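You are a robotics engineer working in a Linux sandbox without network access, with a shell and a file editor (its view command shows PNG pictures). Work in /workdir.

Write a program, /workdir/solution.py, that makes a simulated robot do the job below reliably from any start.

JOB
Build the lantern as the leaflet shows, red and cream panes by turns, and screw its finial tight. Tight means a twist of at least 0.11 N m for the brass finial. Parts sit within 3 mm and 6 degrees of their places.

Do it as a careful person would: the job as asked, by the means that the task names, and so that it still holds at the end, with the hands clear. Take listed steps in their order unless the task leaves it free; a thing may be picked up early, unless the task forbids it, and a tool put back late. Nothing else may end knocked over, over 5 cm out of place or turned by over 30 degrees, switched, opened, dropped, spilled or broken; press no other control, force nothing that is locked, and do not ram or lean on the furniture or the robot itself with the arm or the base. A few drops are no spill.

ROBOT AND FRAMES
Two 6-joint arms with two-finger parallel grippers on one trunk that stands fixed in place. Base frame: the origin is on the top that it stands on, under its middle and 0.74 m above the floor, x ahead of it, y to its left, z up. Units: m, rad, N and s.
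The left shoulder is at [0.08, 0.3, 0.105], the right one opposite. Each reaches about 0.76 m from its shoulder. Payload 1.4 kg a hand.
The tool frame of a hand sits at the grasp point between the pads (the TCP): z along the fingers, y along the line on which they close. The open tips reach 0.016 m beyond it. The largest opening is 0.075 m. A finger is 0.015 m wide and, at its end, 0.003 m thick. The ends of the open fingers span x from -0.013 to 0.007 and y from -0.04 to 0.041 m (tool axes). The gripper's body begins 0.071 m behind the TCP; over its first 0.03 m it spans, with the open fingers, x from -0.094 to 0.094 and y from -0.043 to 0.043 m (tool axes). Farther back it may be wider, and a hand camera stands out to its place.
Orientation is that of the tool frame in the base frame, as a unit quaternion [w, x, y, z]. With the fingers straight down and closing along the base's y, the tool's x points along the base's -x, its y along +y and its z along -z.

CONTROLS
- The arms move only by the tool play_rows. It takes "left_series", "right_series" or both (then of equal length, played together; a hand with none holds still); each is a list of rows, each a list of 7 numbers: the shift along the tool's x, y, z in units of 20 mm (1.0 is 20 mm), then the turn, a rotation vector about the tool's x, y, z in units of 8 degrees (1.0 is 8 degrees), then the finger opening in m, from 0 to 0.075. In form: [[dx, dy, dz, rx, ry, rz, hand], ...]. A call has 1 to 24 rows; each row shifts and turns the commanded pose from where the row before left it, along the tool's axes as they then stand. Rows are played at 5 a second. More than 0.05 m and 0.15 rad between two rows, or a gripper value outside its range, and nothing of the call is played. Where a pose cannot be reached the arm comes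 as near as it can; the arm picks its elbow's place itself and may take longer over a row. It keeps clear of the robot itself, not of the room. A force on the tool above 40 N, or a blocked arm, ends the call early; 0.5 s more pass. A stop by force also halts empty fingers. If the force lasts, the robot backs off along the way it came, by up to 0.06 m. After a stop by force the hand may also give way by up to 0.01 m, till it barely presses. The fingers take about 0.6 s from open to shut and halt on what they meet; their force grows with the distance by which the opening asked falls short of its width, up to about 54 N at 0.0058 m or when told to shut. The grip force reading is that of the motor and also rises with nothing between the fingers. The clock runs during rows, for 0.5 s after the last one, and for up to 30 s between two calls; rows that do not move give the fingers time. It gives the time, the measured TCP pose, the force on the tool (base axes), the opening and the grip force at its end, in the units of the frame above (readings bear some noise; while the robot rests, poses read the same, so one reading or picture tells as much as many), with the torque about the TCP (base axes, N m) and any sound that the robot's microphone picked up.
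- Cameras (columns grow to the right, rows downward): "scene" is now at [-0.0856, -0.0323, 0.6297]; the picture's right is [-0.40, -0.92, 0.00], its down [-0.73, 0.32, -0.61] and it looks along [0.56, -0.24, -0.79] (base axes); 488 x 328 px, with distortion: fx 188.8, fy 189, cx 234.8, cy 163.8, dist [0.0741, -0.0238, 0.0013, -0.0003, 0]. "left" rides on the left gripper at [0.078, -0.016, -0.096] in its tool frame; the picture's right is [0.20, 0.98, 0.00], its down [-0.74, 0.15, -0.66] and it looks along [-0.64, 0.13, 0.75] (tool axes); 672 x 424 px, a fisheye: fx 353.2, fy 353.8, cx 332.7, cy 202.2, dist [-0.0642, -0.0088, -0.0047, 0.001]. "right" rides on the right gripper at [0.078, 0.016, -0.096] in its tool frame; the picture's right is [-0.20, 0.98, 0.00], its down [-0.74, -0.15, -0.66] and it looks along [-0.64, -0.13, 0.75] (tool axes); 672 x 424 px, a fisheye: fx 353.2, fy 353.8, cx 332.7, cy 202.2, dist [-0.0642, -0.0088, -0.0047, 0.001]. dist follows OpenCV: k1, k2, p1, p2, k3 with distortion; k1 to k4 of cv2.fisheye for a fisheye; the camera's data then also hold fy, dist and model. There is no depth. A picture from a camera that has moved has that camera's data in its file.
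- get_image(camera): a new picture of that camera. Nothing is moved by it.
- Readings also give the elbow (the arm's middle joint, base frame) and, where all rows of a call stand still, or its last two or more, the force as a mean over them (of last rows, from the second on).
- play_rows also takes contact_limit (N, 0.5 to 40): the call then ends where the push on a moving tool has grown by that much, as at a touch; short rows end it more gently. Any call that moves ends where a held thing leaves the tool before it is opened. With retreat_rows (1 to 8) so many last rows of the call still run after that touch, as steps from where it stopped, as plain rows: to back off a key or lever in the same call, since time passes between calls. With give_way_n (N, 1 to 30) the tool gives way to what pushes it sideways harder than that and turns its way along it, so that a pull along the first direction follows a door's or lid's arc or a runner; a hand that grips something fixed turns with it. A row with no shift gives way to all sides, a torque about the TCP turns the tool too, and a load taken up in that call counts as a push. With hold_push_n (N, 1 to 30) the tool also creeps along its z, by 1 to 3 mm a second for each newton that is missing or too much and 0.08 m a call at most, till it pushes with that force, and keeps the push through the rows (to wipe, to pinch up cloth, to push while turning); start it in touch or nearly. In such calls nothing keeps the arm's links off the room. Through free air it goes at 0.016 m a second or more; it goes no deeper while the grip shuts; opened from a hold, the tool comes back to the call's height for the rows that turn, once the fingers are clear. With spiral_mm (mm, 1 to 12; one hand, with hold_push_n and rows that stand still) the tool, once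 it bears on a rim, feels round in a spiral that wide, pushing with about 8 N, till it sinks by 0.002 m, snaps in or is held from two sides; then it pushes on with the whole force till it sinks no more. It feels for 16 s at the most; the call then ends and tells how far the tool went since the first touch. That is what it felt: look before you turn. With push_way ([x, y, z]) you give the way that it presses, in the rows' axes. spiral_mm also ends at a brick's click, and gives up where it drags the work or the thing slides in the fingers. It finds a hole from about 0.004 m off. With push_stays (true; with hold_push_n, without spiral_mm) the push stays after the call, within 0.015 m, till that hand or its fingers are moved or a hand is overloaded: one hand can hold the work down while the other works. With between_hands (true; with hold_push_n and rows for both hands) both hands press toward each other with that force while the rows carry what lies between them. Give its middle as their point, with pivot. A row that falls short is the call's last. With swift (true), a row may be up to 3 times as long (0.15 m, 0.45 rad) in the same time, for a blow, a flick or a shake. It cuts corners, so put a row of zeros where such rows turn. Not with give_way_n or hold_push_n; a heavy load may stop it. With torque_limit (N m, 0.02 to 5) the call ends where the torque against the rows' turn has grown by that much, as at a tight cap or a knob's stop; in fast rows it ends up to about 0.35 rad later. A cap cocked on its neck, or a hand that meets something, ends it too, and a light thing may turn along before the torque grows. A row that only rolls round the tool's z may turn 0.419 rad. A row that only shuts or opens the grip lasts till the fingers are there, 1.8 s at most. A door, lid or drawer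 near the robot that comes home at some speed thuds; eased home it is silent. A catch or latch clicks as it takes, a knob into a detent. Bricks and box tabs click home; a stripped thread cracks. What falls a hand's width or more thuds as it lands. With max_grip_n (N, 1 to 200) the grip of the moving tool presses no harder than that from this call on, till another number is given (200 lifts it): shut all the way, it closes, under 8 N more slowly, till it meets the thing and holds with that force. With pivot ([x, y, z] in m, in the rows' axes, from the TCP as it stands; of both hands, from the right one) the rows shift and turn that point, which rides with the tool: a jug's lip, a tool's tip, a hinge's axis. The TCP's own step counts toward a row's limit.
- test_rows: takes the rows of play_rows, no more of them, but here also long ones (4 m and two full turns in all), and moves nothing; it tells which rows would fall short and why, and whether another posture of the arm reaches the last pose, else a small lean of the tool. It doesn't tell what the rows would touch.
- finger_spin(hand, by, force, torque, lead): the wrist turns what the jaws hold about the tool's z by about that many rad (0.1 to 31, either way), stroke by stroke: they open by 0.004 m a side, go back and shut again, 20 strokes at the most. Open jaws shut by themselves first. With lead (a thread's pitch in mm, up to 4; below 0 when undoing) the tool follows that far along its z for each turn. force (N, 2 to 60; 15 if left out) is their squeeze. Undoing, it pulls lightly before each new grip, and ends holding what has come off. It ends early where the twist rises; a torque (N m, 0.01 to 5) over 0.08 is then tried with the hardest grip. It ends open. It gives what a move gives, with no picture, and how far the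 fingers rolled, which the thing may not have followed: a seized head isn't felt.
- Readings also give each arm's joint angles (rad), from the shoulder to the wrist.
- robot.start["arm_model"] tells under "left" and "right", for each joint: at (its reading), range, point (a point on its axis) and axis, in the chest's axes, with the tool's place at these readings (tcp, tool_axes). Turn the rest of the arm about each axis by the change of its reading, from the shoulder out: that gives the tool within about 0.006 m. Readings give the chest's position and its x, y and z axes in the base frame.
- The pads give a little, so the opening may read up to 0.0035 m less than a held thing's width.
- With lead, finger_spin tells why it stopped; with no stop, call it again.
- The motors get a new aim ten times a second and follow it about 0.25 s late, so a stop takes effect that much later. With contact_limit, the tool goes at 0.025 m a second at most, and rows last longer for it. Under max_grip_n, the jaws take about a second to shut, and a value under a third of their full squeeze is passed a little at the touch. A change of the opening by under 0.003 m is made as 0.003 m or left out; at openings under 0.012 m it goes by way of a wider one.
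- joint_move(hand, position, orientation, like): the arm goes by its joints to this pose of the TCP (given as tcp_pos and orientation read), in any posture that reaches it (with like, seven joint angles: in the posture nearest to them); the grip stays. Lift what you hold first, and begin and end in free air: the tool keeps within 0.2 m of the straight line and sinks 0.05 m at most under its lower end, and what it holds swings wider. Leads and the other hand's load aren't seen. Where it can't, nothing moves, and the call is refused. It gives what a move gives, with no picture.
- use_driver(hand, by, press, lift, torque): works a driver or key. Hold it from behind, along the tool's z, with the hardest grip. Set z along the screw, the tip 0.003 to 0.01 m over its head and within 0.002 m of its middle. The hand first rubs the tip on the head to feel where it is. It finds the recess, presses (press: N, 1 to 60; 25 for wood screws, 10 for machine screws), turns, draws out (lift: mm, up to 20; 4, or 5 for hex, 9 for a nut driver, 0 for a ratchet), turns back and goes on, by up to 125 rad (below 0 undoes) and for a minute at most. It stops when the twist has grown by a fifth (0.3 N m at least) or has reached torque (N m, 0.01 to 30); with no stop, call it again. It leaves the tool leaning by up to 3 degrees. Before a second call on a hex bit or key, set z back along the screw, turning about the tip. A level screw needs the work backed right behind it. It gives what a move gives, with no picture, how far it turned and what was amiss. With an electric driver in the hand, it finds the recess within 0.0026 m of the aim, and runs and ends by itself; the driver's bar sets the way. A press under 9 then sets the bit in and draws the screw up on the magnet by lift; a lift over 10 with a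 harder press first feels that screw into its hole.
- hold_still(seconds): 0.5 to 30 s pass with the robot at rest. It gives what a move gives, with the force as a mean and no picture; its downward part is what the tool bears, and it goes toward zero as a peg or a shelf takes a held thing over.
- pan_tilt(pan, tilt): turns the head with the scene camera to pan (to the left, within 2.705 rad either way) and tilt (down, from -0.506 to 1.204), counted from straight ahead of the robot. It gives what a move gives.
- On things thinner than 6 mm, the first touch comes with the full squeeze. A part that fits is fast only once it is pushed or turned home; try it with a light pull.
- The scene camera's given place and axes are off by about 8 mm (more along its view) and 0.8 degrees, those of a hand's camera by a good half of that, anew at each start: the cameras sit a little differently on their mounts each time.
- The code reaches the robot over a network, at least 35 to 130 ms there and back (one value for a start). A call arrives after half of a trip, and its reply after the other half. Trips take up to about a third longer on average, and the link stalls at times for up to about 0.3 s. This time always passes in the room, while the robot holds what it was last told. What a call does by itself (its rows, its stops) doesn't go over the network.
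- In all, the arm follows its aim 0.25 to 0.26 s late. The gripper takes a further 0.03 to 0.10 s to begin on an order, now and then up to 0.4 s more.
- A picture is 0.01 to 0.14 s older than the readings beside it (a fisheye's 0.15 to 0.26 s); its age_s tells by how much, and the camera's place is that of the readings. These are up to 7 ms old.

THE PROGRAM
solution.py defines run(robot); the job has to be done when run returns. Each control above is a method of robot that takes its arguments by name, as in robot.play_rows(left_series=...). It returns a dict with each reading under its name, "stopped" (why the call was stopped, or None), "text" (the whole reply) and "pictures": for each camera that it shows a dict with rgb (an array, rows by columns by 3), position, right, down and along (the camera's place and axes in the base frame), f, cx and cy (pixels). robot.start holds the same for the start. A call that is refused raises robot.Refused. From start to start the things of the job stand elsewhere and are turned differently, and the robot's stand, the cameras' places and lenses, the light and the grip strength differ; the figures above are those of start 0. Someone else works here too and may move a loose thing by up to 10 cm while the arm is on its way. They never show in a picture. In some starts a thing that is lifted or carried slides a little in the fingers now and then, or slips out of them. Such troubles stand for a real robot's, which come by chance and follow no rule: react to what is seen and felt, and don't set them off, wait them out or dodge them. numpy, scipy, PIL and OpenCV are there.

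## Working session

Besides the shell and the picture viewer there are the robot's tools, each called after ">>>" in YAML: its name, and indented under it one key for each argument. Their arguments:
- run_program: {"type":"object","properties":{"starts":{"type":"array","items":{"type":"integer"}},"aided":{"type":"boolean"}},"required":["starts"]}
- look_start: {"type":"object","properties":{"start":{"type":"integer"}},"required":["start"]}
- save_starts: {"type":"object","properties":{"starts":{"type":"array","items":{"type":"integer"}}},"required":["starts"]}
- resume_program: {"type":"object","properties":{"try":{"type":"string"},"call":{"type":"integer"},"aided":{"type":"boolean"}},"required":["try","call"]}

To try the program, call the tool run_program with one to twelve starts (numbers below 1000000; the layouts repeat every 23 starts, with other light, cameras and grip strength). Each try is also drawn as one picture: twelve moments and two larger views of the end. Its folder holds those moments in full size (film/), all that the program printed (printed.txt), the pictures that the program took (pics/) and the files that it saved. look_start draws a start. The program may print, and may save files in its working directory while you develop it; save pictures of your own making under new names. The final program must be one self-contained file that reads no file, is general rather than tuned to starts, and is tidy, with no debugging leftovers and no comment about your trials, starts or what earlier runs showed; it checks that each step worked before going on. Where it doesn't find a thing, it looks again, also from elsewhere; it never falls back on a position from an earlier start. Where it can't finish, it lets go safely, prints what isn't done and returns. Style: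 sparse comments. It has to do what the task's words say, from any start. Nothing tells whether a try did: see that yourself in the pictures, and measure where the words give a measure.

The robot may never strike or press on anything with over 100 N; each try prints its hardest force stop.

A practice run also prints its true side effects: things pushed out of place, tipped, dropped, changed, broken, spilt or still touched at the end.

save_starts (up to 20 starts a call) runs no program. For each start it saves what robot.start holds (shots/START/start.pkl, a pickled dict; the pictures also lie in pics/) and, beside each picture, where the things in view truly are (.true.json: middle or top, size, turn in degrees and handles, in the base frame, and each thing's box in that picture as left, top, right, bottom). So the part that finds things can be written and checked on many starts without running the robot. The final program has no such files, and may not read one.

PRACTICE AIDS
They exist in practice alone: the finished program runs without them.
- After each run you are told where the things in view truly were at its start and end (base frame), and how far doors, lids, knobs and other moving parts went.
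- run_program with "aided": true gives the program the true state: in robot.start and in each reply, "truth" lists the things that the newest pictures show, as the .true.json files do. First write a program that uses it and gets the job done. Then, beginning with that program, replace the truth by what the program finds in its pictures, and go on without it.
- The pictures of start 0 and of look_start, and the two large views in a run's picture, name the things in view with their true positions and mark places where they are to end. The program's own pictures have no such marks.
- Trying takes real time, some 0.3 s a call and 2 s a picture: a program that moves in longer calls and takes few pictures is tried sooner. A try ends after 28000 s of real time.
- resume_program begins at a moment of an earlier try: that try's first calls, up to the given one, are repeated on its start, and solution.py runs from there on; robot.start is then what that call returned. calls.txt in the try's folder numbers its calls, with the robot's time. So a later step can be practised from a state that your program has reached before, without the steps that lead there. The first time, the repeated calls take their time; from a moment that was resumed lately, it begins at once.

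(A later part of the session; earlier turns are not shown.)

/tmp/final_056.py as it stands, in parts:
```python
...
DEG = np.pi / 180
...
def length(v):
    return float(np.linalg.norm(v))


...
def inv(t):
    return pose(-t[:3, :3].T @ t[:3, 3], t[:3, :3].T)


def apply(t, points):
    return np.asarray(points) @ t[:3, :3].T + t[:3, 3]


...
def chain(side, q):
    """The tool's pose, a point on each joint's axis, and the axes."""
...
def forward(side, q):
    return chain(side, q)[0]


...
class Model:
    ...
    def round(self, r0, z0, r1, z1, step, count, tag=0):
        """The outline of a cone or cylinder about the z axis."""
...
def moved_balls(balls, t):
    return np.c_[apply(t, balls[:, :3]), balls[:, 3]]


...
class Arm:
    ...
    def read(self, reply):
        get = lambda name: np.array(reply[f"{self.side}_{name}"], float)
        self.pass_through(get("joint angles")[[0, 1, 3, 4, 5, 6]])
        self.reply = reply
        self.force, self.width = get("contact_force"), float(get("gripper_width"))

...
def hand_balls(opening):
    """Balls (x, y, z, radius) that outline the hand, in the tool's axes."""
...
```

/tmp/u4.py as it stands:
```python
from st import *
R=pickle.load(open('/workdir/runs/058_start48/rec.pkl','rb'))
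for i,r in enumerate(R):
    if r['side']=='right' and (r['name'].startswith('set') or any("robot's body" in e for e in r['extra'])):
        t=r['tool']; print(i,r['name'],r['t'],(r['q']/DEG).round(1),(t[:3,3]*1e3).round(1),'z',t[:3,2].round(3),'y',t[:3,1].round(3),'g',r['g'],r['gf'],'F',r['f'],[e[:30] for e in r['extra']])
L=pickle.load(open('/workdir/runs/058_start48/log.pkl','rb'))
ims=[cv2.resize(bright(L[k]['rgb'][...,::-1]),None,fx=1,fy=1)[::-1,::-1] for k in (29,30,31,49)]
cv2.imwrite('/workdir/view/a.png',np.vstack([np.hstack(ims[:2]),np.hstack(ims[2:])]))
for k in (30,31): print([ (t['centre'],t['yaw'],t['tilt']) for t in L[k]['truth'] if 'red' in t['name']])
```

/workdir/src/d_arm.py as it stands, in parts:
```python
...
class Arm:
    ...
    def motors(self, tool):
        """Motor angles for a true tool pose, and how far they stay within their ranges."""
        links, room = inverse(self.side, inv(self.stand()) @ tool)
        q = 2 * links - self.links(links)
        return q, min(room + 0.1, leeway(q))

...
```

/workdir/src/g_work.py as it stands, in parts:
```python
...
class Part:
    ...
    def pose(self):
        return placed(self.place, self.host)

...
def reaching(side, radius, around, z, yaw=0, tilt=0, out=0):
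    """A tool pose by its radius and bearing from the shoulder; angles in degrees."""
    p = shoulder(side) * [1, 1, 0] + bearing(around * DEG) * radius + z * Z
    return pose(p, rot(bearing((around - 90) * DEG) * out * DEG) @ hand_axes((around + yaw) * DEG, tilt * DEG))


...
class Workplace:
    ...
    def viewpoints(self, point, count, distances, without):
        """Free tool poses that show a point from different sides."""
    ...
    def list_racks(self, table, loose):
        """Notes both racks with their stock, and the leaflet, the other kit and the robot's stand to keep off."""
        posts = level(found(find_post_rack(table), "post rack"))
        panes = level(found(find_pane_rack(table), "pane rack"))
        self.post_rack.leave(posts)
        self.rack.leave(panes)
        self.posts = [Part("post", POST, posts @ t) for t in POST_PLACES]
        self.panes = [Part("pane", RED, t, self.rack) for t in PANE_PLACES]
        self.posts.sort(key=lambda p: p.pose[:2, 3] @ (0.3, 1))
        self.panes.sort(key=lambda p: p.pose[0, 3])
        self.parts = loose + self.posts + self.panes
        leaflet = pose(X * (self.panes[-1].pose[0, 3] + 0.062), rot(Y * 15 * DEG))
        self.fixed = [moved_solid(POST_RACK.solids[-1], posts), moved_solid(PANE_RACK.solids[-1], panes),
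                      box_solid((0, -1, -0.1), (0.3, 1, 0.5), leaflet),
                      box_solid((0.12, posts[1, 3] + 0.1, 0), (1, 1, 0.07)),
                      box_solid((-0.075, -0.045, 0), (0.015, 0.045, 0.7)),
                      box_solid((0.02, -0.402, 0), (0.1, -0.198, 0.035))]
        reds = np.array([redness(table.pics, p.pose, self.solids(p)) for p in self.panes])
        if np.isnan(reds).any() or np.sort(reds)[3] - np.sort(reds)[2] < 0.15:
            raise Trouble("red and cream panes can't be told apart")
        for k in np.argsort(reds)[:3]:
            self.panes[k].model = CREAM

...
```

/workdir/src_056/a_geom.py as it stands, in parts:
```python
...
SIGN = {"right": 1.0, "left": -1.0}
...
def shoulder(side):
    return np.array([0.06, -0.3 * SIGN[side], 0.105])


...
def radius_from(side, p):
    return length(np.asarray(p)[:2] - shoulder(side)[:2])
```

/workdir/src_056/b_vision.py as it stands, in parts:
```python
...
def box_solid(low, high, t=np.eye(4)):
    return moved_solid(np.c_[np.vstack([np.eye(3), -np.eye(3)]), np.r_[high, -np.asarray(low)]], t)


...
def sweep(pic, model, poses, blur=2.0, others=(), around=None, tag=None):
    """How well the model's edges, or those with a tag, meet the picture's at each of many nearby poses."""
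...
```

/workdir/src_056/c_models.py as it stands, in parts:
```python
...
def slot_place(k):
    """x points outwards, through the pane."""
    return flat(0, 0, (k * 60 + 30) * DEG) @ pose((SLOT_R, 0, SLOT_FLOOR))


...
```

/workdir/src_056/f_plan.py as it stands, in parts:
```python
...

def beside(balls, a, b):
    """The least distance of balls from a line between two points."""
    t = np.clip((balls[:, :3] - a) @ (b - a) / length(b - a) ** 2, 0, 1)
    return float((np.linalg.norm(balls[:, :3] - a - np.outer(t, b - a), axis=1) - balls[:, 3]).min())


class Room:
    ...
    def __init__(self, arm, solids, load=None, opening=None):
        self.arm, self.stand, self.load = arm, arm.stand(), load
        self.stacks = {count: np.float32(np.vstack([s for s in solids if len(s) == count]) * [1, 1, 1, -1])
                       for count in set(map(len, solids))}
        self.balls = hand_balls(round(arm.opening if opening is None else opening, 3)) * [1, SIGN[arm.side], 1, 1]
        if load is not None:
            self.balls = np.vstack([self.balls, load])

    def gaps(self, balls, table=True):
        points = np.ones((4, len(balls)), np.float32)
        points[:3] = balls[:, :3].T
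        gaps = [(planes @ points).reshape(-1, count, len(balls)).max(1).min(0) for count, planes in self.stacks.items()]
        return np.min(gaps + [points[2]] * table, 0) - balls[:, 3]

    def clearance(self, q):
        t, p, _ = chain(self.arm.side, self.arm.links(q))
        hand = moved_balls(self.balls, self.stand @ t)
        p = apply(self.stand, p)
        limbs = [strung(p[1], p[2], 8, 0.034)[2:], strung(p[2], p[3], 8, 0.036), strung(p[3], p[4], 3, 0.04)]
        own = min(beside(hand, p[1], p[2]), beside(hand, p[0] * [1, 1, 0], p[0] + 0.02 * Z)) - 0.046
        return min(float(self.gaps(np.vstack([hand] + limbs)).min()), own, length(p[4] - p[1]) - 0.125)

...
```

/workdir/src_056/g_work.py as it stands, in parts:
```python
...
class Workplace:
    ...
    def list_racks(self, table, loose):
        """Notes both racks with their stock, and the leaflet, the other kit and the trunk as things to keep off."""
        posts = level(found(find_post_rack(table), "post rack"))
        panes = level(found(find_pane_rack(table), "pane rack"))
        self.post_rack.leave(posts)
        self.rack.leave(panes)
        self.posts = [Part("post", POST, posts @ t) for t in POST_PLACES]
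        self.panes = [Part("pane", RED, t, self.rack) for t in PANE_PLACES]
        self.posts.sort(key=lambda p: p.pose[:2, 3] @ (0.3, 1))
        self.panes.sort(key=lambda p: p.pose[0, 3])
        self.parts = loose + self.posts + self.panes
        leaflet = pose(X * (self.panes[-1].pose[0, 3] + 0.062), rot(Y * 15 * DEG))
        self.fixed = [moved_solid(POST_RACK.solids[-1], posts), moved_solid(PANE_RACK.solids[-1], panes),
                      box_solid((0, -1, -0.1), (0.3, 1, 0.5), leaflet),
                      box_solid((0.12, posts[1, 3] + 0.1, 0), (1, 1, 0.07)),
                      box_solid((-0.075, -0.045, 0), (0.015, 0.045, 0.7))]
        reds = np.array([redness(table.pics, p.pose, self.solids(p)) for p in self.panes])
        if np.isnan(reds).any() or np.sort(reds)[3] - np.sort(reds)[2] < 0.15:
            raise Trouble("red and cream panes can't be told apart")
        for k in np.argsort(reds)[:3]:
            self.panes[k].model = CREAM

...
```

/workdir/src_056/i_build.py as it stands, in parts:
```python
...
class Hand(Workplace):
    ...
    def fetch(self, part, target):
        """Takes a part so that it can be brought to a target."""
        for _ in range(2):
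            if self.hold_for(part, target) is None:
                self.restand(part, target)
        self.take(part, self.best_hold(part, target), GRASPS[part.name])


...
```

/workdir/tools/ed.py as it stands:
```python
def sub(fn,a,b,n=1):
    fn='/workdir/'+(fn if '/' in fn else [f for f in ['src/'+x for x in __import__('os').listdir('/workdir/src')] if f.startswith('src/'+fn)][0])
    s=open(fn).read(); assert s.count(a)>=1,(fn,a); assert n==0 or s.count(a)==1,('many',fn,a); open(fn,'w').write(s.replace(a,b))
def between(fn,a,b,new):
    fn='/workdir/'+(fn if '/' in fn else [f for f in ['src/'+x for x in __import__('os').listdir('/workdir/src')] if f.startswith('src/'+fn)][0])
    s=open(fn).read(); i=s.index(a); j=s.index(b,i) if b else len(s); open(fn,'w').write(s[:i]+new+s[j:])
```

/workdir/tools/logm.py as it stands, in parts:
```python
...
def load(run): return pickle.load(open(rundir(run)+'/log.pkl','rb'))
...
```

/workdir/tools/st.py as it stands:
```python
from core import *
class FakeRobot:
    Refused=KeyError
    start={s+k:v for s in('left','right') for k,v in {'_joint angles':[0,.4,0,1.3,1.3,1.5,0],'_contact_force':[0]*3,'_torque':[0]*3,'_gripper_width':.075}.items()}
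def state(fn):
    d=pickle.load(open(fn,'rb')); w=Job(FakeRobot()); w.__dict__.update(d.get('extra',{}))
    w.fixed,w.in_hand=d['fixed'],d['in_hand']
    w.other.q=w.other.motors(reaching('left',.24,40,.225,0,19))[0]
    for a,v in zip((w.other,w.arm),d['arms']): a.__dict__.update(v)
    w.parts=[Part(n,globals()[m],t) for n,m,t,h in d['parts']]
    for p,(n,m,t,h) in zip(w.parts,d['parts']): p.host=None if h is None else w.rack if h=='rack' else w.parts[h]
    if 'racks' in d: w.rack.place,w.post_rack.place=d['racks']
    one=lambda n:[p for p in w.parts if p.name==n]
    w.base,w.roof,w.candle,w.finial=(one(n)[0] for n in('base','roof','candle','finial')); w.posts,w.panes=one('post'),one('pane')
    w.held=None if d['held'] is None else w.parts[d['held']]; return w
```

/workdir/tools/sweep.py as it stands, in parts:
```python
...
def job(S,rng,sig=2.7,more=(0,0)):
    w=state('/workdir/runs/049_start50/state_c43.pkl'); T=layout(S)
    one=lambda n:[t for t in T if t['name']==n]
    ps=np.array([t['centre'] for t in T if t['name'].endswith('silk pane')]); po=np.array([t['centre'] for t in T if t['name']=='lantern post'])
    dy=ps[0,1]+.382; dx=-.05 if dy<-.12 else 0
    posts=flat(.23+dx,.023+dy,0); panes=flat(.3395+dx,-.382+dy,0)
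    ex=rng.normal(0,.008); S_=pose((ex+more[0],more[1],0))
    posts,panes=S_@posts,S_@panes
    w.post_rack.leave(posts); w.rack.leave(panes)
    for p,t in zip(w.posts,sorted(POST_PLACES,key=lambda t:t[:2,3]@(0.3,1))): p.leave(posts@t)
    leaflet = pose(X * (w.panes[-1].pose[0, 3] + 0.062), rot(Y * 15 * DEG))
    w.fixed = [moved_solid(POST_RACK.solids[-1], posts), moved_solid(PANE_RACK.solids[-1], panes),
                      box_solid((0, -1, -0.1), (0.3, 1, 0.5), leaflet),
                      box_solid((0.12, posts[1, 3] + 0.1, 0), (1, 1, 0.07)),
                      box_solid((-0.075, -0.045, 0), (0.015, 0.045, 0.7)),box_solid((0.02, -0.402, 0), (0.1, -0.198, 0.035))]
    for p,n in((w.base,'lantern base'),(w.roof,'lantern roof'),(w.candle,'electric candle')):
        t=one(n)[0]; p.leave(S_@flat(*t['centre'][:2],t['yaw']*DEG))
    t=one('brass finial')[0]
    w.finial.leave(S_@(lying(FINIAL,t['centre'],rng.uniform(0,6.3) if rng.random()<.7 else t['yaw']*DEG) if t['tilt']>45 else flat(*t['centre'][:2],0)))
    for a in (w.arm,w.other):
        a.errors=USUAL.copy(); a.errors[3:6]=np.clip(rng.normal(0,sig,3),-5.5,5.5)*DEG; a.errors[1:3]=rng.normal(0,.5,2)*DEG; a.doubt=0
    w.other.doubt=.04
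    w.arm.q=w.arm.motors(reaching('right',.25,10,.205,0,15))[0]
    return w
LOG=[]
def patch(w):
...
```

View /workdir/view/a.png

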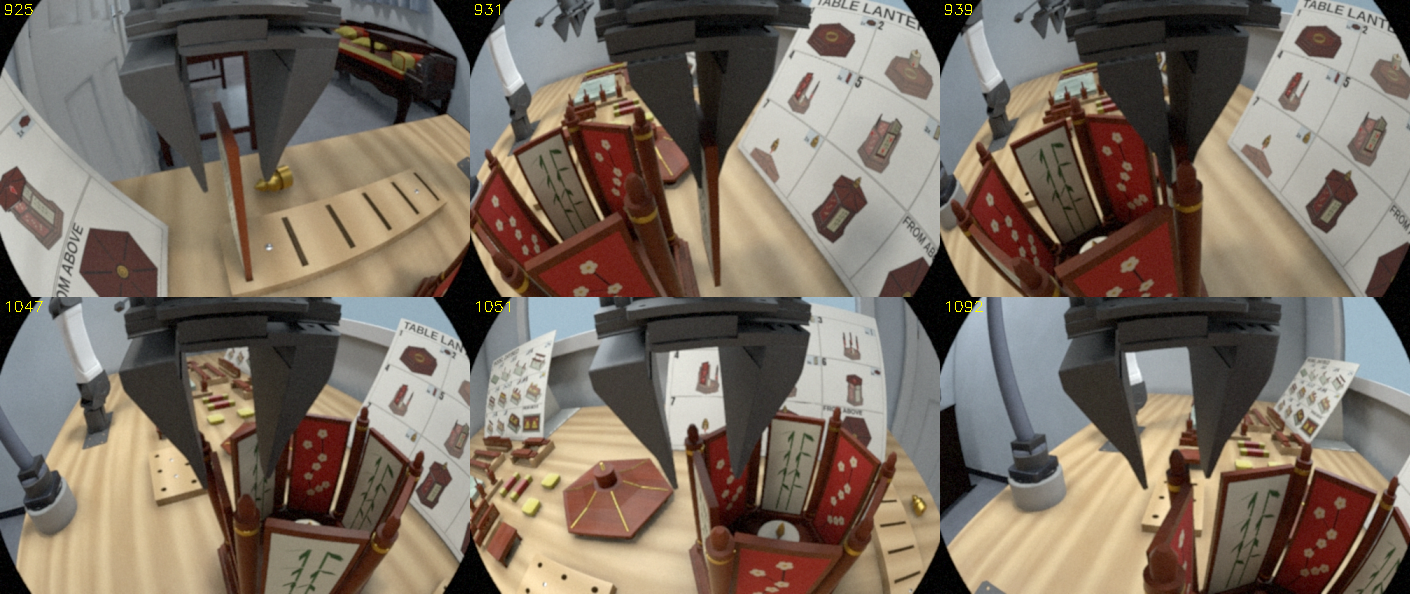

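```bash
cd /workdir/tools; cp /tmp/u4.py u4.py; python3 u4.py
```

```text
0  548.5 [ -84.1  -23.8  138.8   71.1   68.2 -107.2] [  97.8 -446.4   54.1] z [ 0.358  0.133 -0.924] y [-0.372  0.928 -0.01 ] g 0.075 0.1 F [-0.8  1.4 -0.3] ['right hand out of reach, appro']
116 set pane 834.3 [ -6.8 -19.  119.6  77.6 109.   28.9] [ 226.1 -343.2  130.5] z [ 0.069 -0.291 -0.954] y [ 0.607  0.771 -0.191] g 0.0517 16.5 F [ 0.7 -0.4  0.4] []
117 set pane 839.7 [ 74.2 -46.  132.6  70.7 131.6  49.7] [ 172.1 -179.8  150.9] z [ 0.695  0.156 -0.702] y [-0.248  0.968 -0.031] g 0.0517 16.6 F [1.1 0.8 1. ] []
118 set pane 842.3 [ 98.2 -51.5 145.1  58.4 150.8  54.7] [ 158.2 -141.4  137.7] z [ 0.797  0.393 -0.459] y [-0.44   0.898  0.005] g 0.0517 16.5 F [1.3 0.  1.3] []
119 set pane 843.3 [ 98.1 -51.4 145.   58.7 150.7  55.3] [ 158.  -141.8  137.3] z [ 0.796  0.391 -0.462] y [-0.436  0.9    0.009] g 0.0517 16.2 F [-0.6  0.2  0.1] []
120 set pane 844.9 [ 98.1 -51.8 148.3  55.7 151.   54.4] [ 158.9 -141.6  124. ] z [ 0.799  0.39  -0.457] y [-0.44   0.898 -0.004] g 0.0517 16.0 F [-0.3 -0.1  1.2] []
121 set pane 845.7 [ 98.4 -51.2 148.2  56.  151.   54.9] [ 158.2 -141.4  123. ] z [ 0.799  0.387 -0.461] y [-0.44   0.898 -0.008] g 0.0517 16.1 F [ 0.4 -0.5 -0.3] []
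122 set pane 846.5 [ 98.4 -51.1 148.1  56.1 151.1  55. ] [ 158.3 -141.4  123.4] z [ 0.8    0.386 -0.46 ] y [-0.439  0.899 -0.009] g 0.0517 16.8 F [ 1.  -0.1 -0.5] []
123 set pane 847.3 [ 98.4 -50.9 148.1  56.1 151.2  55. ] [ 158.6 -141.4  123.1] z [ 0.801  0.383 -0.46 ] y [-0.438  0.899 -0.013] g 0.0517 16.5 F [ 0.9 -0.3 -0.6] []
124 set pane 848.1 [ 98.4 -50.1 148.1  56.1 151.3  55.1] [ 158.8 -141.2  121.6] z [ 0.803  0.376 -0.462] y [-0.436  0.9   -0.025] g 0.0517 16.4 F [ 0.1 -1.1 -0.8] []
125 set pane 848.9 [ 98.5 -49.6 148.1  56.1 151.5  55.1] [ 158.8 -141.   120.9] z [ 0.805  0.373 -0.462] y [-0.436  0.899 -0.033] g 0.0517 16.4 F [ 0.2 -0.4 -0.1] []
126 set pane 849.7 [ 98.6 -49.1 148.1  56.1 151.6  55.1] [ 158.7 -140.8  120. ] z [ 0.806  0.37  -0.462] y [-0.437  0.898 -0.042] g 0.0517 16.7 F [-0.3 -0.3 -0.1] []
127 set pane 850.5 [ 98.6 -49.1 148.1  56.2 151.5  55.1] [ 158.6 -141.1  119.7] z [ 0.805  0.37  -0.464] y [-0.438  0.898 -0.044] g 0.0517 16.4 F [-0.8  0.3 -1.1] []
128 set pane 851.3 [ 98.7 -48.8 148.   56.3 151.6  55.3] [ 158.4 -140.8  119.7] z [ 0.805  0.368 -0.464] y [-0.438  0.898 -0.046] g 0.0517 16.6 F [0.5 0.2 0.1] []
129 set pane 852.1 [ 98.9 -48.3 148.1  56.2 151.8  55.1] [ 158.3 -140.5  118.5] z [ 0.807  0.366 -0.464] y [-0.439  0.896 -0.057] g 0.0517 17.1 F [ 0.8  0.6 -0.2] []
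130 set pane 852.9 [ 99.  -48.1 148.1  56.2 151.8  55.1] [ 158.  -140.3  118.1] z [ 0.806  0.366 -0.465] y [-0.441  0.895 -0.06 ] g 0.0517 16.7 F [ 0.2 -1.1  0.5] []
131 set pane 853.6 [ 99.1 -47.9 148.1  56.2 151.9  55.1] [ 157.9 -140.1  117.8] z [ 0.807  0.365 -0.464] y [-0.442  0.895 -0.064] g 0.0517 16.5 F [ 0.9 -0.4 -0.2] []
132 set pane 854.5 [ 99.  -47.5 148.   56.3 152.   55.1] [ 158.2 -140.2  117.6] z [ 0.809  0.361 -0.464] y [-0.441  0.895 -0.071] g 0.0517 16.5 F [ 0.1 -1.9 -0.9] []
133 set pane 855.3 [ 99.1 -47.3 148.1  56.1 152.2  55. ] [ 158.5 -139.9  117.2] z [ 0.81   0.36  -0.463] y [-0.44   0.895 -0.074] g 0.0517 16.4 F [ 1.  -1.5  1.1] []
134 set pane 856.1 [ 98.1 -52.2 148.9  55.8 151.1  54.3] [ 159.1 -143.5  121.4] z [ 0.8    0.388 -0.457] y [-0.441  0.897 -0.01 ] g 0.0519 16.8 F [-0.5  0.   0.6] []
135 set pane 856.9 [ 97.8 -54.3 150.3  55.2 151.   52.9] [ 160.4 -146.9  118.6] z [ 0.8    0.396 -0.452] y [-0.448  0.894 -0.009] g 0.0519 16.7 F [ 0.3 -0.1  0.6] []
136 set pane 857.7 [ 98.5 -54.5 150.4  55.8 151.   53.8] [ 159.3 -147.7  117.5] z [ 0.797  0.398 -0.454] y [-0.449  0.893 -0.006] g 0.0519 16.0 F [ 2.1  0.  -1.5] []
137 set pane 858.5 [ 98.6 -54.2 150.4  56.  151.2  55. ] [ 159.  -147.3  117.2] z [ 0.798  0.396 -0.454] y [-0.441  0.897  0.006] g 0.0519 16.7 F [ 1.4 -0.7 -0.4] []
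138 set pane 859.3 [ 98.  -54.3 150.3  56.2 150.9  54.6] [ 159.7 -148.5  117.2] z [ 0.799  0.391 -0.457] y [-0.438  0.899  0.002] g 0.0519 16.8 F [-2.5 -0.3  0.8] []
139 set pane 860.1 [ 97.9 -54.3 150.3  55.7 150.8  53.5] [ 159.8 -147.8  117.7] z [ 0.798  0.395 -0.456] y [-0.446  0.895 -0.006] g 0.0519 16.6 F [-0.6  0.  -0.2] []
140 set pane 861.0 [ 97.8 -54.6 150.4  55.2 150.9  52.8] [ 160.3 -147.2  118.4] z [ 0.799  0.397 -0.452] y [-0.449  0.894 -0.007] g 0.0519 16.3 F [-0.3  0.3 -0.4] []
141 set pane 861.8 [ 97.8 -54.5 150.4  55.3 150.9  53.7] [ 160.1 -147.   118.1] z [ 0.799  0.396 -0.453] y [-0.444  0.896  0.001] g 0.0519 16.9 F [ 1.   0.  -1.3] []
142 set pane 862.7 [ 97.8 -54.5 150.2  56.  150.8  54.4] [ 159.9 -148.   118.2] z [ 0.798  0.393 -0.456] y [-0.439  0.898  0.005] g 0.0519 16.6 F [-1.   0.3 -0.1] []
143 set pane 864.6 [ 97.9 -54.6 150.2  55.9 150.9  53.8] [ 160.1 -148.2  118.6] z [ 0.799  0.394 -0.454] y [-0.442  0.897 -0.   ] g 0.0559 0.1 F [-0.5  0.1 -0.9] []
144 set pane 865.8 [ 98.  -54.6 150.3  55.7 150.9  53.7] [ 160.1 -147.9  118.3] z [ 0.799  0.395 -0.454] y [-0.443  0.896 -0.   ] g 0.0617 0.1 F [-0.3 -0.2 -0.3] []
145 set pane 867.8 [ 97.3 -53.6 141.9  61.8 150.4  52.8] [ 160.5 -148.8  154.6] z [ 0.796  0.4   -0.454] y [-0.445  0.896  0.009] g 0.0617 0.0 F [ 1.2 -0.8 -1. ] []
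171 take pane 976.9 [119.2 -21.3 142.9  62.9 107.3 -81.4] [  55.8 -125.1   49.5] z [ 0.224  0.095 -0.97 ] y [ 0.352 -0.936 -0.01 ] g 0.0659 0.0 F [-0.8  0.1  1.8] ['right hand out of reach, appro']
196 take pane 1074.0 [134.3  -9.  143.2  64.  124.4 -62. ] [  55.7 -126.3   52.6] z [ 0.523  0.197 -0.829] y [ 0.347 -0.938 -0.004] g 0.0659 0.0 F [ 0.6 -0.9  0.1] ['right hand out of reach, appro']
[([0.163, -0.142, 0.088], -65.0, 1), ([0.229, -0.195, 0.084], 85.0, 0), ([0.317, -0.258, 0.084], 24.0, 1)]
[([0.094, -0.114, 0.003], 110.0, 90), ([0.229, -0.195, 0.084], 85.0, 0), ([0.317, -0.258, 0.084], 24.0, 1)]
```

View /workdir/view/a.png

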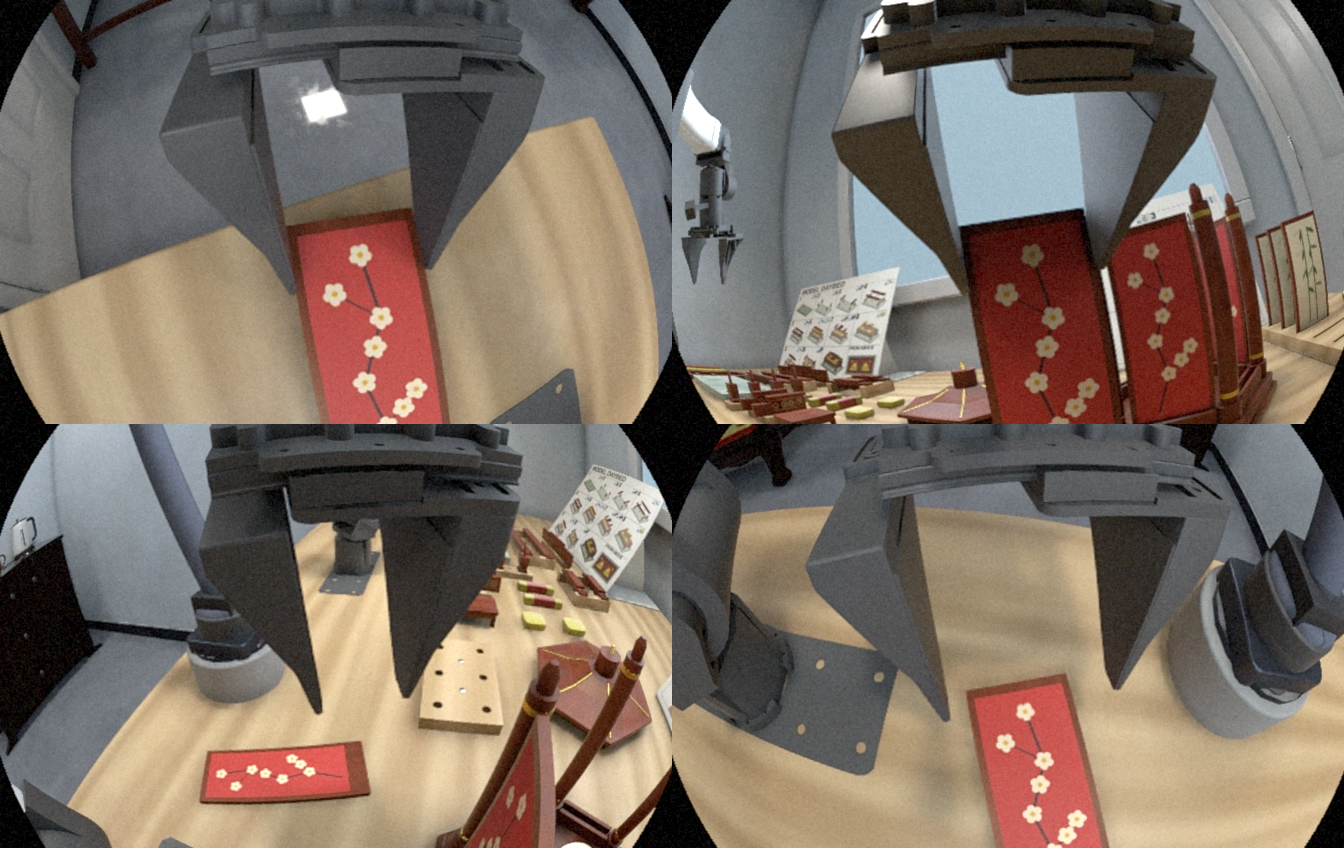

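```bash
cd /workdir; cat > /tmp/u2.py <<'E'
import pickle,sys,glob,numpy as np
exec(open('/tmp/final_056.py').read())
np.set_printoptions(precision=3,suppress=True,linewidth=200)
def own(q,g):
    t,p,_=chain('right',q); h=moved_balls(hand_balls(round(g,2)),t)
    d=np.linalg.norm(np.maximum(np.c_[h[:,0]-.096,np.abs(h[:,1])-.4,h[:,2]-.02],0),axis=1)-h[:,3]; k=d.argmin()
    return d[k],*h[k,:3]
rows=[]
for fn in sorted(glob.glob('runs/0[2-5]*/rec.pkl')):
    try: R=pickle.load(open(fn,'rb'))
    except Exception: continue
    for i,r in enumerate(R):
        if r.get('side')!='right': continue
        o=own(r['q'],r['g']); bad=any("robot's body" in e for e in r['extra'])
        rows.append((fn[5:16],i,r['name'],o,(r['q']/DEG).round(),bad))
seen=set()
for r in sorted(rows,key=lambda r:r[3][0]):
    key=(r[0],r[2],r[5],r[5] and r[1])
    if key in seen: continue
    seen.add(key); print(r[0],r[1],r[2],np.array(r[3]),r[4],r[5])
    if len(seen)>22: break
E
python3 /tmp/u2.py
```

```text
049_start46 78 take candle [ 0.     0.076 -0.084  0.018] [ 80.  16. 124.  63. 114. -41.] False
058_start48 171 take pane [ 0.017  0.058 -0.098  0.037] [119. -21. 143.  63. 107. -81.] True
058_start48 172 regain [ 0.018  0.057 -0.097  0.038] [119. -21. 143.  63. 107. -81.] False
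057_start48 286 regain [ 0.018  0.084 -0.41   0.035] [ -84.  -24.  139.   71.   68. -107.] True
058_start48 0  [ 0.018  0.084 -0.41   0.035] [ -84.  -24.  139.   71.   68. -107.] True
044_start38 28 take candle [ 0.024  0.06  -0.423  0.024] [-83. -23. 142.  57.  92.  24.] False
057_start48 285 regain [ 0.024  0.081 -0.418  0.036] [ -89.  -25.  139.   71.   65. -113.] False
040_start15 28 take candle [ 0.025  0.06  -0.424  0.025] [-83. -24. 142.  57.  92.  23.] False
058_start48 169 take pane [ 0.025  0.057 -0.098  0.045] [120. -22. 141.  65. 107. -81.] False
049_start46 73 set candle [ 0.027  0.107 -0.107  0.045] [ 72.   2. 130.  55. 102. -54.] False
058_start48 196 take pane [ 0.028  0.06  -0.091  0.048] [134.  -9. 143.  64. 124. -62.] True
048_start46 65 set candle [ 0.03   0.133 -0.226  0.053] [ 30. -64. 164.  28. 120.  26.] True
048_start46 67 set candle [ 0.031  0.134 -0.225  0.053] [ 30. -64. 164.  28. 120.  26.] False
048_start46 68 regain [ 0.031  0.134 -0.226  0.053] [ 29. -64. 164.  28. 120.  26.] False
048_start46 84 set candle [ 0.032  0.134 -0.226  0.054] [ 30. -64. 163.  28. 120.  27.] True
034_start7/ 28 take candle [ 0.034  0.109 -0.431  0.027] [-59. -22. 140.  55.  96.  27.] False
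043_start2/ 614 regain [ 0.039  0.102 -0.198  0.058] [ 89. -30. 137.  77. 121. 111.] False
049_start50 593 set pane [ 0.04   0.108 -0.435  0.035] [-80.  -4. 138.  55.  76.  71.] False
044_start34 497 take post [ 0.042 -0.054 -0.449  0.042] [-125.   10.  133.   59.   63.   53.] False
058_start48 137 set pane [ 0.044  0.049 -0.202  0.083] [ 99. -54. 150.  56. 151.  55.] False
043_start2/ 416 set pane [ 0.044  0.051 -0.193  0.083] [101. -45. 148.  56. 155.  56.] False
040_start24 43 take candle [ 0.047  0.098 -0.446  0.03 ] [-65. -21. 139.  54.  96.  22.] False
036_start8/ 28 take candle [ 0.048  0.144 -0.297  0.026] [ 21. -21. 143.  64.  98. -36.] False
```

```bash
cd /workdir; cat > /tmp/u5.py <<'E'
import pickle,sys,glob,numpy as np
exec(open('/tmp/final_056.py').read())
np.set_printoptions(precision=3,suppress=True,linewidth=220)
def meas(q,g):
    t,p,_=chain('right',q); B=hand_balls(round(g,2)); hand=moved_balls(B,t); out=[]
    for u,v in((p[1],p[2]),(p[0]*[1,1,0],p[0]+.02*Z),(np.array([-.03,0,0]),np.array([-.03,0,.6]))):
        s=np.clip((hand[:,:3]-u)@(v-u)/length(v-u)**2,0,1); d=np.linalg.norm(hand[:,:3]-u-np.outer(s,v-u),axis=1)-hand[:,3]; k=d.argmin()
        out.append((d[k],apply(inv(t),u+s[k]*(v-u))))
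    return out
rows=[]
for fn in sorted(glob.glob('runs/0[2-5]*/rec.pkl')):
    try: R=pickle.load(open(fn,'rb'))
    except Exception: continue
    for i,r in enumerate(R):
        if r.get('side')!='right': continue
        t=forward('right',r['q'])
        if t[0,3]>.22: continue
        bad=any("robot's body" in e for e in r['extra'])
        rows.append((fn[5:16],i,r['name'],meas(r['q'],r['g']),(r['q']/DEG).round(),bad,r['g']))
for r in rows:
    if r[5]: print(r[0],r[1],r[4],r[6],['%.3f %s'%m for m in r[3]])
print('trunk'); seen=set()
for r in sorted(rows,key=lambda r:r[3][2][0]):
    key=(r[0],r[2],r[5],r[5] and r[1])
    if key in seen: continue
    seen.add(key); print(r[0],r[1],r[2],r[4],r[6],'%.3f %s'%r[3][2],r[5])
    if len(seen)>10: break
print('side-on to the shoulder'); seen=set()
for r in sorted([r for r in rows if r[3][0][1][0]<.01],key=lambda r:r[3][0][0]):
    key=(r[0],r[2],r[5],r[5] and r[1])
    if key in seen: continue
    seen.add(key); print(r[0],r[1],r[2],r[4],r[6],'%.3f %s'%r[3][0],r[5])
    if len(seen)>10: break
E
python3 /tmp/u5.py
```

```text
057_start48 286 [ -84.  -24.  139.   71.   68. -107.] 0.075 ['0.068 [-0.032  0.129 -0.044]', '0.086 [-0.044  0.148 -0.057]', '0.398 [-0.08  0.46 -0.07]']
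058_start48 0 [ -84.  -24.  139.   71.   68. -107.] 0.075 ['0.068 [-0.032  0.129 -0.044]', '0.086 [-0.044  0.148 -0.057]', '0.398 [-0.08  0.46 -0.07]']
058_start48 171 [119. -21. 143.  63. 107. -81.] 0.0659 ['0.072 [-0.056  0.134 -0.066]', '0.091 [-0.057  0.153 -0.053]', '0.097 [-0.027 -0.159 -0.068]']
058_start48 196 [134.  -9. 143.  64. 124. -62.] 0.0659 ['0.079 [-0.038  0.14  -0.078]', '0.096 [-0.046  0.158 -0.055]', '0.092 [-0.004 -0.154 -0.067]']
trunk
058_start48 167 regain [ 82. -18. 130.  70. 103.  85.] 0.075 0.082 [ 0.093  0.116 -0.108] False
049_start50 564 regain [ 72. -15. 133.  39. 119.  74.] 0.0746 0.082 [ 0.168  0.042 -0.149] False
040_start14 45 survey [ 71. -13. 125.  72. 115. 107.] 0.0751 0.085 [ 0.174 -0.009 -0.144] False
058_start48 196 take pane [134.  -9. 143.  64. 124. -62.] 0.0659 0.092 [-0.004 -0.154 -0.067] True
058_start48 195 take pane [134.  -9. 143.  65. 124. -62.] 0.0659 0.092 [-0.004 -0.154 -0.068] False
040_start15 814 regain [ 56. -13. 100.  81.  85.  71.] 0.0749 0.094 [ 0.191  0.046 -0.092] False
044_start38 342 regain [ 56. -12.  99.  81.  85.  71.] 0.0041 0.094 [ 0.192  0.045 -0.092] False
047_start38 372 regain [ 56. -13. 100.  81.  85.  71.] 0.075 0.094 [ 0.192  0.045 -0.092] False
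048_start50 42 regain [ 56. -13. 100.  82.  86.  69.] 0.075 0.097 [ 0.19   0.058 -0.092] False
058_start48 171 take pane [119. -21. 143.  63. 107. -81.] 0.0659 0.097 [-0.027 -0.159 -0.068] True
043_start2/ 619 regain [ 89. -30. 136.  78. 121. 111.] 0.0744 0.097 [ 0.145  0.111 -0.123] False
side-on to the shoulder
043_start2/ 614 regain [ 89. -30. 137.  77. 121. 111.] 0.0744 0.063 [-0.01  -0.123 -0.039] False
057_start48 286 regain [ -84.  -24.  139.   71.   68. -107.] 0.075 0.068 [-0.032  0.129 -0.044] True
058_start48 0  [ -84.  -24.  139.   71.   68. -107.] 0.075 0.068 [-0.032  0.129 -0.044] True
058_start48 17 regain [ -89.  -25.  140.   69.   67. -113.] 0.075 0.069 [-0.045  0.131 -0.05 ] False
057_start48 285 regain [ -89.  -25.  139.   71.   65. -113.] 0.075 0.069 [-0.04   0.131 -0.047] False
058_start48 170 take pane [120. -22. 141.  65. 107. -81.] 0.0659 0.072 [-0.058  0.134 -0.058] False
058_start48 171 take pane [119. -21. 143.  63. 107. -81.] 0.0659 0.072 [-0.056  0.134 -0.066] True
044_start34 21 survey [ -34.  -30.  137.   72.   61. -106.] 0.0749 0.075 [-0.014  0.136 -0.044] False
034_start11 22 survey [ -33.  -30.  136.   73.   61. -106.] 0.075 0.076 [-0.011  0.136 -0.04 ] False
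058_start48 196 take pane [134.  -9. 143.  64. 124. -62.] 0.0659 0.079 [-0.038  0.14  -0.078] True
049_start50 594 set pane [-80.  -9. 133.  65.  76.  71.] 0.0618 0.110 [-0.019 -0.167 -0.042] False
```

```bash
cd /workdir; cat > /tmp/e1.py <<'E'
import sys; sys.path.insert(0,'/workdir/tools')
from ed import *
sub('g_','''                      box_solid((-0.075, -0.045, 0), (0.015, 0.045, 0.7)),
                      box_solid((0.02, -0.402, 0), (0.1, -0.198, 0.035))]
''','''                      box_solid((-0.075, -0.045, 0), (0.015, 0.045, 0.7))]
''')
sub('g_','''and the leaflet, the other kit and the robot's stand to keep off."""''','''and the leaflet, the other kit and the trunk as things to keep off."""''')
sub('tools/sweep.py',',box_solid((0.02, -0.402, 0), (0.1, -0.198, 0.035))]',']')
sub('f_','''def beside(balls, a, b):''','''# The robot keeps the flanks of its hand this far off its own shoulder.
FLANKS = np.array([[-0.044, -0.06, -0.075, 0.035], [-0.044, 0.06, -0.075, 0.035]])


def beside(balls, a, b):''')
sub('f_','''        self.balls = hand_balls(round(arm.opening if opening is None else opening, 3)) * [1, SIGN[arm.side], 1, 1]
        if load is not None:
            self.balls = np.vstack([self.balls, load])
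''','''        hand = hand_balls(round(arm.opening if opening is None else opening, 3)) * [1, SIGN[arm.side], 1, 1]
        self.balls = np.vstack([FLANKS, hand] + ([] if load is None else [load]))
''')
sub('f_','''self.gaps(np.vstack([hand] + limbs))''','''self.gaps(np.vstack([hand[len(FLANKS):]] + limbs))''')
E
python3 /tmp/e1.py; grep -n "\.balls" src/*.py | grep -v "model.balls\|[A-Z]\.balls" ; diff -r src src_056; cat > tools/u6.py <<'E'
from st import *
rows=[]
for fn in sorted(glob.glob('/workdir/runs/0[3-5]*/rec.pkl')):
    try: R=pickle.load(open(fn,'rb'))
    except Exception: continue
    for i,r in enumerate(R):
        t,p,_=chain(r['side'],r['q']); h=moved_balls(FLANKS,t)
        rows.append((min(beside(h,p[1],p[2]),beside(h,p[0]*[1,1,0],p[0]+.02*Z))-.046,fn[14:25],i,r['name'],(r['q']/DEG).round(),any("robot's body" in e for e in r['extra'])))
seen=set()
for r in sorted(rows,key=lambda r:r[0]):
    key=(r[1],r[3],r[5])
    if key in seen: continue
    seen.add(key); print('%.3f'%r[0],*r[1:])
    if len(seen)>22: break
E
cd tools; python3 u6.py
```

```text
src/b_vision.py:131:        self.balls = np.zeros((0, 4))
src/c_models.py:32:    m.balls = np.vstack([hexagon_balls(BASE_R - 0.003, 0.004, 0.004), hexagon_balls(0.079, 0.022, 0.007)])
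src/c_models.py:33:    m.tinted = m.balls[:, :3]
src/c_models.py:114:    m.balls = np.vstack([strung(0.018 * Z, 0.128 * Z, 14, 0.0065), strung(0.004 * Z, 0.142 * Z, 24, 0.004)])
src/c_models.py:132:    m.balls = np.vstack([strung((0, w, x), (0, w, z - x), 13, x) for w in np.linspace(x - y, y - x, 6)])
src/c_models.py:133:    m.tinted = m.balls[(np.abs(m.balls[:, 1]) > y - frame) | (m.balls[:, 2] < rail) | (m.balls[:, 2] > z - frame), :3]
src/c_models.py:144:    m.balls = np.vstack([strung((*p, 0.002), (*p, CANDLE_TOP - 0.002), 4, 0.002) for p in corners(0.017, 12)]
src/c_models.py:146:    m.tinted = m.balls[:-1, :3]
src/c_models.py:171:    m.balls = np.vstack([hexagon_balls(BASE_R - 0.002, 0.015, 0.003), hexagon_balls(SOCKET_R + 0.002, 0.007, 0.007),
src/c_models.py:173:    m.tinted = m.balls[:, :3]
src/c_models.py:182:    m.balls = np.array([(*p, 0.002, 0.002) for p in corners(0.0107, 10)] + [(0, 0, 0.02, 0.012), (0, 0, 0.035, 0.006)])
src/c_models.py:183:    m.tinted = np.vstack([m.balls[:10, :3], spaced(0.01 * Z, 0.038 * Z, 10)])
src/f_plan.py:40:        self.balls = np.vstack([FLANKS, hand] + ([] if load is None else [load]))
src/f_plan.py:50:        hand = moved_balls(self.balls, self.stand @ t)
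diff -r src/d_arm.py src_056/d_arm.py
111c111
<         """Makes the commanded pose known again; right by the robot's own body it can only be guessed."""
---
>         """Makes the commanded pose known again."""
115,120c115,117
<         try:
<             self.read(self.robot.joint_move(hand=self.side, position=t[:3, 3].tolist(), orientation=[w, x, y, z],
<                                             like=np.insert(q, 2, 0.0).tolist()))
<             self.aim = q
<         except self.robot.Refused:
<             self.aim = q if self.aim is None else self.aim
---
>         self.read(self.robot.joint_move(hand=self.side, position=t[:3, 3].tolist(), orientation=[w, x, y, z],
>                                         like=np.insert(q, 2, 0.0).tolist()))
>         self.aim = q
diff -r src/f_plan.py src_056/f_plan.py
22,25d21
< # The robot keeps the flanks of its hand this far off its own shoulder.
< FLANKS = np.array([[-0.044, -0.06, -0.075, 0.035], [-0.044, 0.06, -0.075, 0.035]])
< 
< 
39,40c35,37
<         hand = hand_balls(round(arm.opening if opening is None else opening, 3)) * [1, SIGN[arm.side], 1, 1]
<         self.balls = np.vstack([FLANKS, hand] + ([] if load is None else [load]))
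---
>         self.balls = hand_balls(round(arm.opening if opening is None else opening, 3)) * [1, SIGN[arm.side], 1, 1]
>         if load is not None:
>             self.balls = np.vstack([self.balls, load])
54c51
<         return min(float(self.gaps(np.vstack([hand[len(FLANKS):]] + limbs)).min()), own, length(p[4] - p[1]) - 0.125)
---
>         return min(float(self.gaps(np.vstack([hand] + limbs)).min()), own, length(p[4] - p[1]) - 0.125)
diff -r src/k_job.py src_056/k_job.py
30,31c30,31
<             in_rack = part.name == "post" and lean(part.pose) < 20 * DEG
<             if part not in (self.held, self.base) and (part.astray or part.host is None and not in_rack):
---
>             movable = part in (self.roof, self.candle, self.finial) and part.host is None
>             if part is not self.held and (movable or part.astray):
-0.006 058_start48 17 regain [ -89.  -25.  140.   69.   67. -113.] False
-0.006 058_start48 171 take pane [119. -21. 143.  63. 107. -81.] True
-0.005 057_start48 285 regain [ -89.  -25.  139.   71.   65. -113.] False
-0.005 057_start48 286 regain [ -84.  -24.  139.   71.   68. -107.] True
-0.005 058_start48 0  [ -84.  -24.  139.   71.   68. -107.] True
-0.004 058_start48 169 take pane [120. -22. 141.  65. 107. -81.] False
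-0.004 043_start2/ 614 regain [ 89. -30. 137.  77. 121. 111.] False
-0.003 054_start55 21 survey [ -40.  -38.  142.   67.   58. -114.] False
0.006 044_start34 21 survey [ -34.  -30.  137.   72.   61. -106.] False
0.008 034_start11 22 survey [ -33.  -30.  136.   73.   61. -106.] False
0.018 034_start8/ 28 take candle [ 21. -21. 143.  63.  97. -37.] False
0.018 036_start8/ 28 take candle [ 21. -21. 143.  64.  98. -36.] False
0.027 057_start49 884 regain [-43. -15. 132.  71.  71.  64.] False
0.029 040_start14 44 survey [ 74. -44. 144.  57. 116.  66.] False
0.033 049_start50 594 set pane [-80.  -9. 133.  65.  76.  71.] False
0.039 049_start46 86 set candle [ 12. -29. 154.  39.  36. -72.] False
0.040 044_start38 24 survey [ -4. -28. 137.  60. 117.  82.] False
0.044 049_start50 642 regain [ 67. -28. 144.  46. 122.  82.] False
0.048 058_start48 137 set pane [ 99. -54. 150.  56. 151.  55.] False
0.049 041_start17 276 take pane [ -7. -23. 123.  78. 105.  77.] False
0.049 051_start17 266 take pane [ -6. -23. 123.  79. 105.  77.] False
0.049 044_start34 492 set post [-72.  -8. 137.  53.  90. -69.] False
0.049 042_start17 6 take pane [ -6. -23. 122.  80. 105.  78.] False
```

```bash
cd /workdir/tools; ls ../runs/058_start48/*.pkl; cat > u7.py <<'E'
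from sweep import *
if sys.argv[1]=='a':
  for S in [0,2,3,5,7,8,11,14,15,16,17,24,27,55,64,65,66,68,79]:
    w=job(S,np.random.default_rng(S)); v=w.viewpoints(apply(w.base.pose,.025*Z),5,(.19,),[w.base])
    print(S,'r %.2f'%radius_from('right',w.base.pose[:3,3]),len(v),[int(w.arm.motors(t)[0][5]/DEG) for t in v],flush=True)
else:
    w=state(sorted(glob.glob('/workdir/runs/058_start48/state_c*.pkl'))[-1]); w.arm.q=w.arm.motors(reaching('right',.25,10,.205,0,15))[0]; patch(w)
    p=[p for p in w.panes if p.host is None][0]; print(p.pose)
    t0=time.time()
    try: w.fetch(p,w.base.pose@slot_place(0)); print('ok',LOG,w.in_hand,p.pose)
    except Trouble as e: print('fail',e)
    print(time.time()-t0)
E
export OMP_NUM_THREADS=1 OPENBLAS_NUM_THREADS=1; (python3 u7.py a > /tmp/a.txt 2>&1 & python3 u7.py b > /tmp/b.txt 2>&1; wait); cat /tmp/a.txt /tmp/b.txt
```

```text
../runs/058_start48/log.pkl
../runs/058_start48/rec.pkl
../runs/058_start48/state_c369.pkl
../runs/058_start48/state_c407.pkl
../runs/058_start48/state_c458.pkl
../runs/058_start48/state_c496.pkl
../runs/058_start48/state_c546.pkl
../runs/058_start48/state_c584.pkl
../runs/058_start48/state_c589.pkl
../runs/058_start48/state_c627.pkl
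0 r 0.34 5 [-114, -47, 16, 79, 112]
2 r 0.36 5 [-104, -2, 43, 86, 110]
3 r 0.33 5 [-101, -45, 17, 80, 113]
5 r 0.22 5 [-105, -58, 8, 23, 100]
7 r 0.31 5 [-100, -39, 18, 73, 115]
8 r 0.33 5 [-96, -34, 22, 76, 107]
11 r 0.17 5 [-103, -39, -9, 60, 104]
14 r 0.25 5 [-105, -55, 8, 23, 98]
15 r 0.21 5 [-104, -59, -39, 25, 97]
16 r 0.34 5 [-100, 1, 54, 71, 113]
17 r 0.24 5 [-102, -52, 24, 27, 97]
24 r 0.32 5 [-101, -45, 17, 80, 114]
27 r 0.36 5 [-101, -44, 0, 82, 114]
55 r 0.21 5 [-101, -37, -7, 61, 103]
Traceback (most recent call last):
  File "/workdir/tools/u7.py", line 4, in <module>
    w=job(S,np.random.default_rng(S)); v=w.viewpoints(apply(w.base.pose,.025*Z),5,(.19,),[w.base])
  File "/workdir/tools/sweep.py", line 25, in job
    t=one('brass finial')[0]
      ~~~~~~~~~~~~~~~~~~~^^^
IndexError: list index out of range
[[-0.0055  0.354  -0.9352  0.1666]
 [ 0.0035 -0.9352 -0.354  -0.0841]
 [-1.     -0.0053  0.0039  0.0025]
 [ 0.      0.      0.      1.    ]]
ok ['MAKESHIFT pane w52'] [[-0.     -0.9659 -0.2588  0.0213]
 [-1.      0.      0.      0.    ]
 [ 0.      0.2588 -0.9659  0.1123]
 [ 0.      0.      0.      1.    ]] [[ 0.8988 -0.4384  0.      0.1718]
 [ 0.4384  0.8988  0.     -0.1342]
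 [ 0.      0.      1.      0.    ]
 [ 0.      0.      0.      1.    ]]
15.065900802612305
```

```bash
cd /workdir; for f in runs/04*/trace.txt runs/05*/trace.txt; do if grep -q "TAKE pane.*w 52" $f; then echo "== $f"; grep -A9 "TAKE pane.*w 52" $f | grep -v "^--" | cut -c1-150 | grep "TAKE\|SET\|taken\|held" ; fi; done | head -90; echo; grep -h "^! truth" runs/05*/trace.txt | sort | uniq | cut -c1-200
```

```text
== runs/043_start2/trace.txt
TAKE pane [ 239.2 -461.7] tilt 64 h 0.120 w 52 lean 89 t684 c472
  taken  0.0514 16.2
 SET [ 171.8 -134.2    0. ] lean 0 yaw 26 t706 c483
TAKE pane [ 177.  -140.3] tilt 15 h 0.114 w 5 lean 6 t751 c517
  taken the pane is not where it was 0.0326 0.1
== runs/049_start50/trace.txt
TAKE pane [ 466.1 -382.6] tilt 20 h 0.120 w 52 lean 0 t945 c635
  taken  0.0518 19.2
 SET [240.7 -99.4   0. ] lean 0 yaw 78 t966 c647
TAKE pane [ 242.1 -100. ] tilt 15 h 0.114 w 5 lean 0 t984 c661
  taken the pane is not where it was 0.0309 0.0
TAKE pane [231.5 -91.6] tilt 76 h 0.012 w 52 lean 90 t1080 c700
  taken  0.0518 19.1
 SET [ 180.1 -459.2    2.5] lean 90 yaw -152 t1103 c711
TAKE pane [ 180.7 -459.3] tilt 56 h 0.120 w 52 lean 90 t1134 c732
  taken  0.0517 18.2
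 SET [ 193.8 -151.4    0. ] lean 0 yaw 18 t1149 c741
TAKE pane [ 195.8 -156.1] tilt 15 h 0.114 w 5 lean 0 t1187 c762
  taken the pane is not where it was 0.0338 0.2
== runs/058_start48/trace.txt
TAKE pane [ 165.  -387.4] tilt 64 h 0.120 w 52 lean 90 t785 c496
  held 29 slid 1.6 [ 0.9  0.9 -0.3 -0.1 -0.6  0.2] 0.52/60 used true-est [-17.5  -6.7  -5.5] tilt 91/89.5
  taken  0.0517 16.7
 SET [ 171.8 -134.2    0. ] lean 0 yaw 26 t809 c513
  held 30 slid 0.6 [-0. -0.  0.  0.  0.  0.] 0.53/59 kept true-est [-6.3 -7.5  3.9] tilt 1/0.7
TAKE pane [ 172.4 -141.5] tilt 15 h 0.114 w 5 lean 0 t868 c544
TAKE pane [167.1 -84.9] tilt 76 h 0.120 w 52 lean 90 t961 c584
  taken the pane is not where it was 0.0659 0.0
TAKE pane [166.6 -84.1] tilt 56 h 0.120 w 52 lean 90 t1060 c627
  taken the pane is not where it was 0.0659 0.0

! truth [('red', [0.137, -0.457, 0.003], 170.0, 90)]
! truth [('red', [0.21, -0.279, 0.026], -77.0, 90)]
! truth [('red', [0.227, -0.276, 0.003], 28.0, 90), ('cre', [0.445, -0.145, 0.003], 56.0, 90), ('red', [0.344, -0.258, 0.084], 22.0, 4)]
! truth [('red', [0.227, -0.276, 0.003], 28.0, 90), ('red', [0.344, -0.258, 0.084], 22.0, 4)]
! truth [('red', [0.227, -0.276, 0.003], 28.0, 90), ('red', [0.365, -0.282, 0.073], 22.0, 1)]
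! truth [('red', [0.227, -0.276, 0.003], 28.0, 90)]
```

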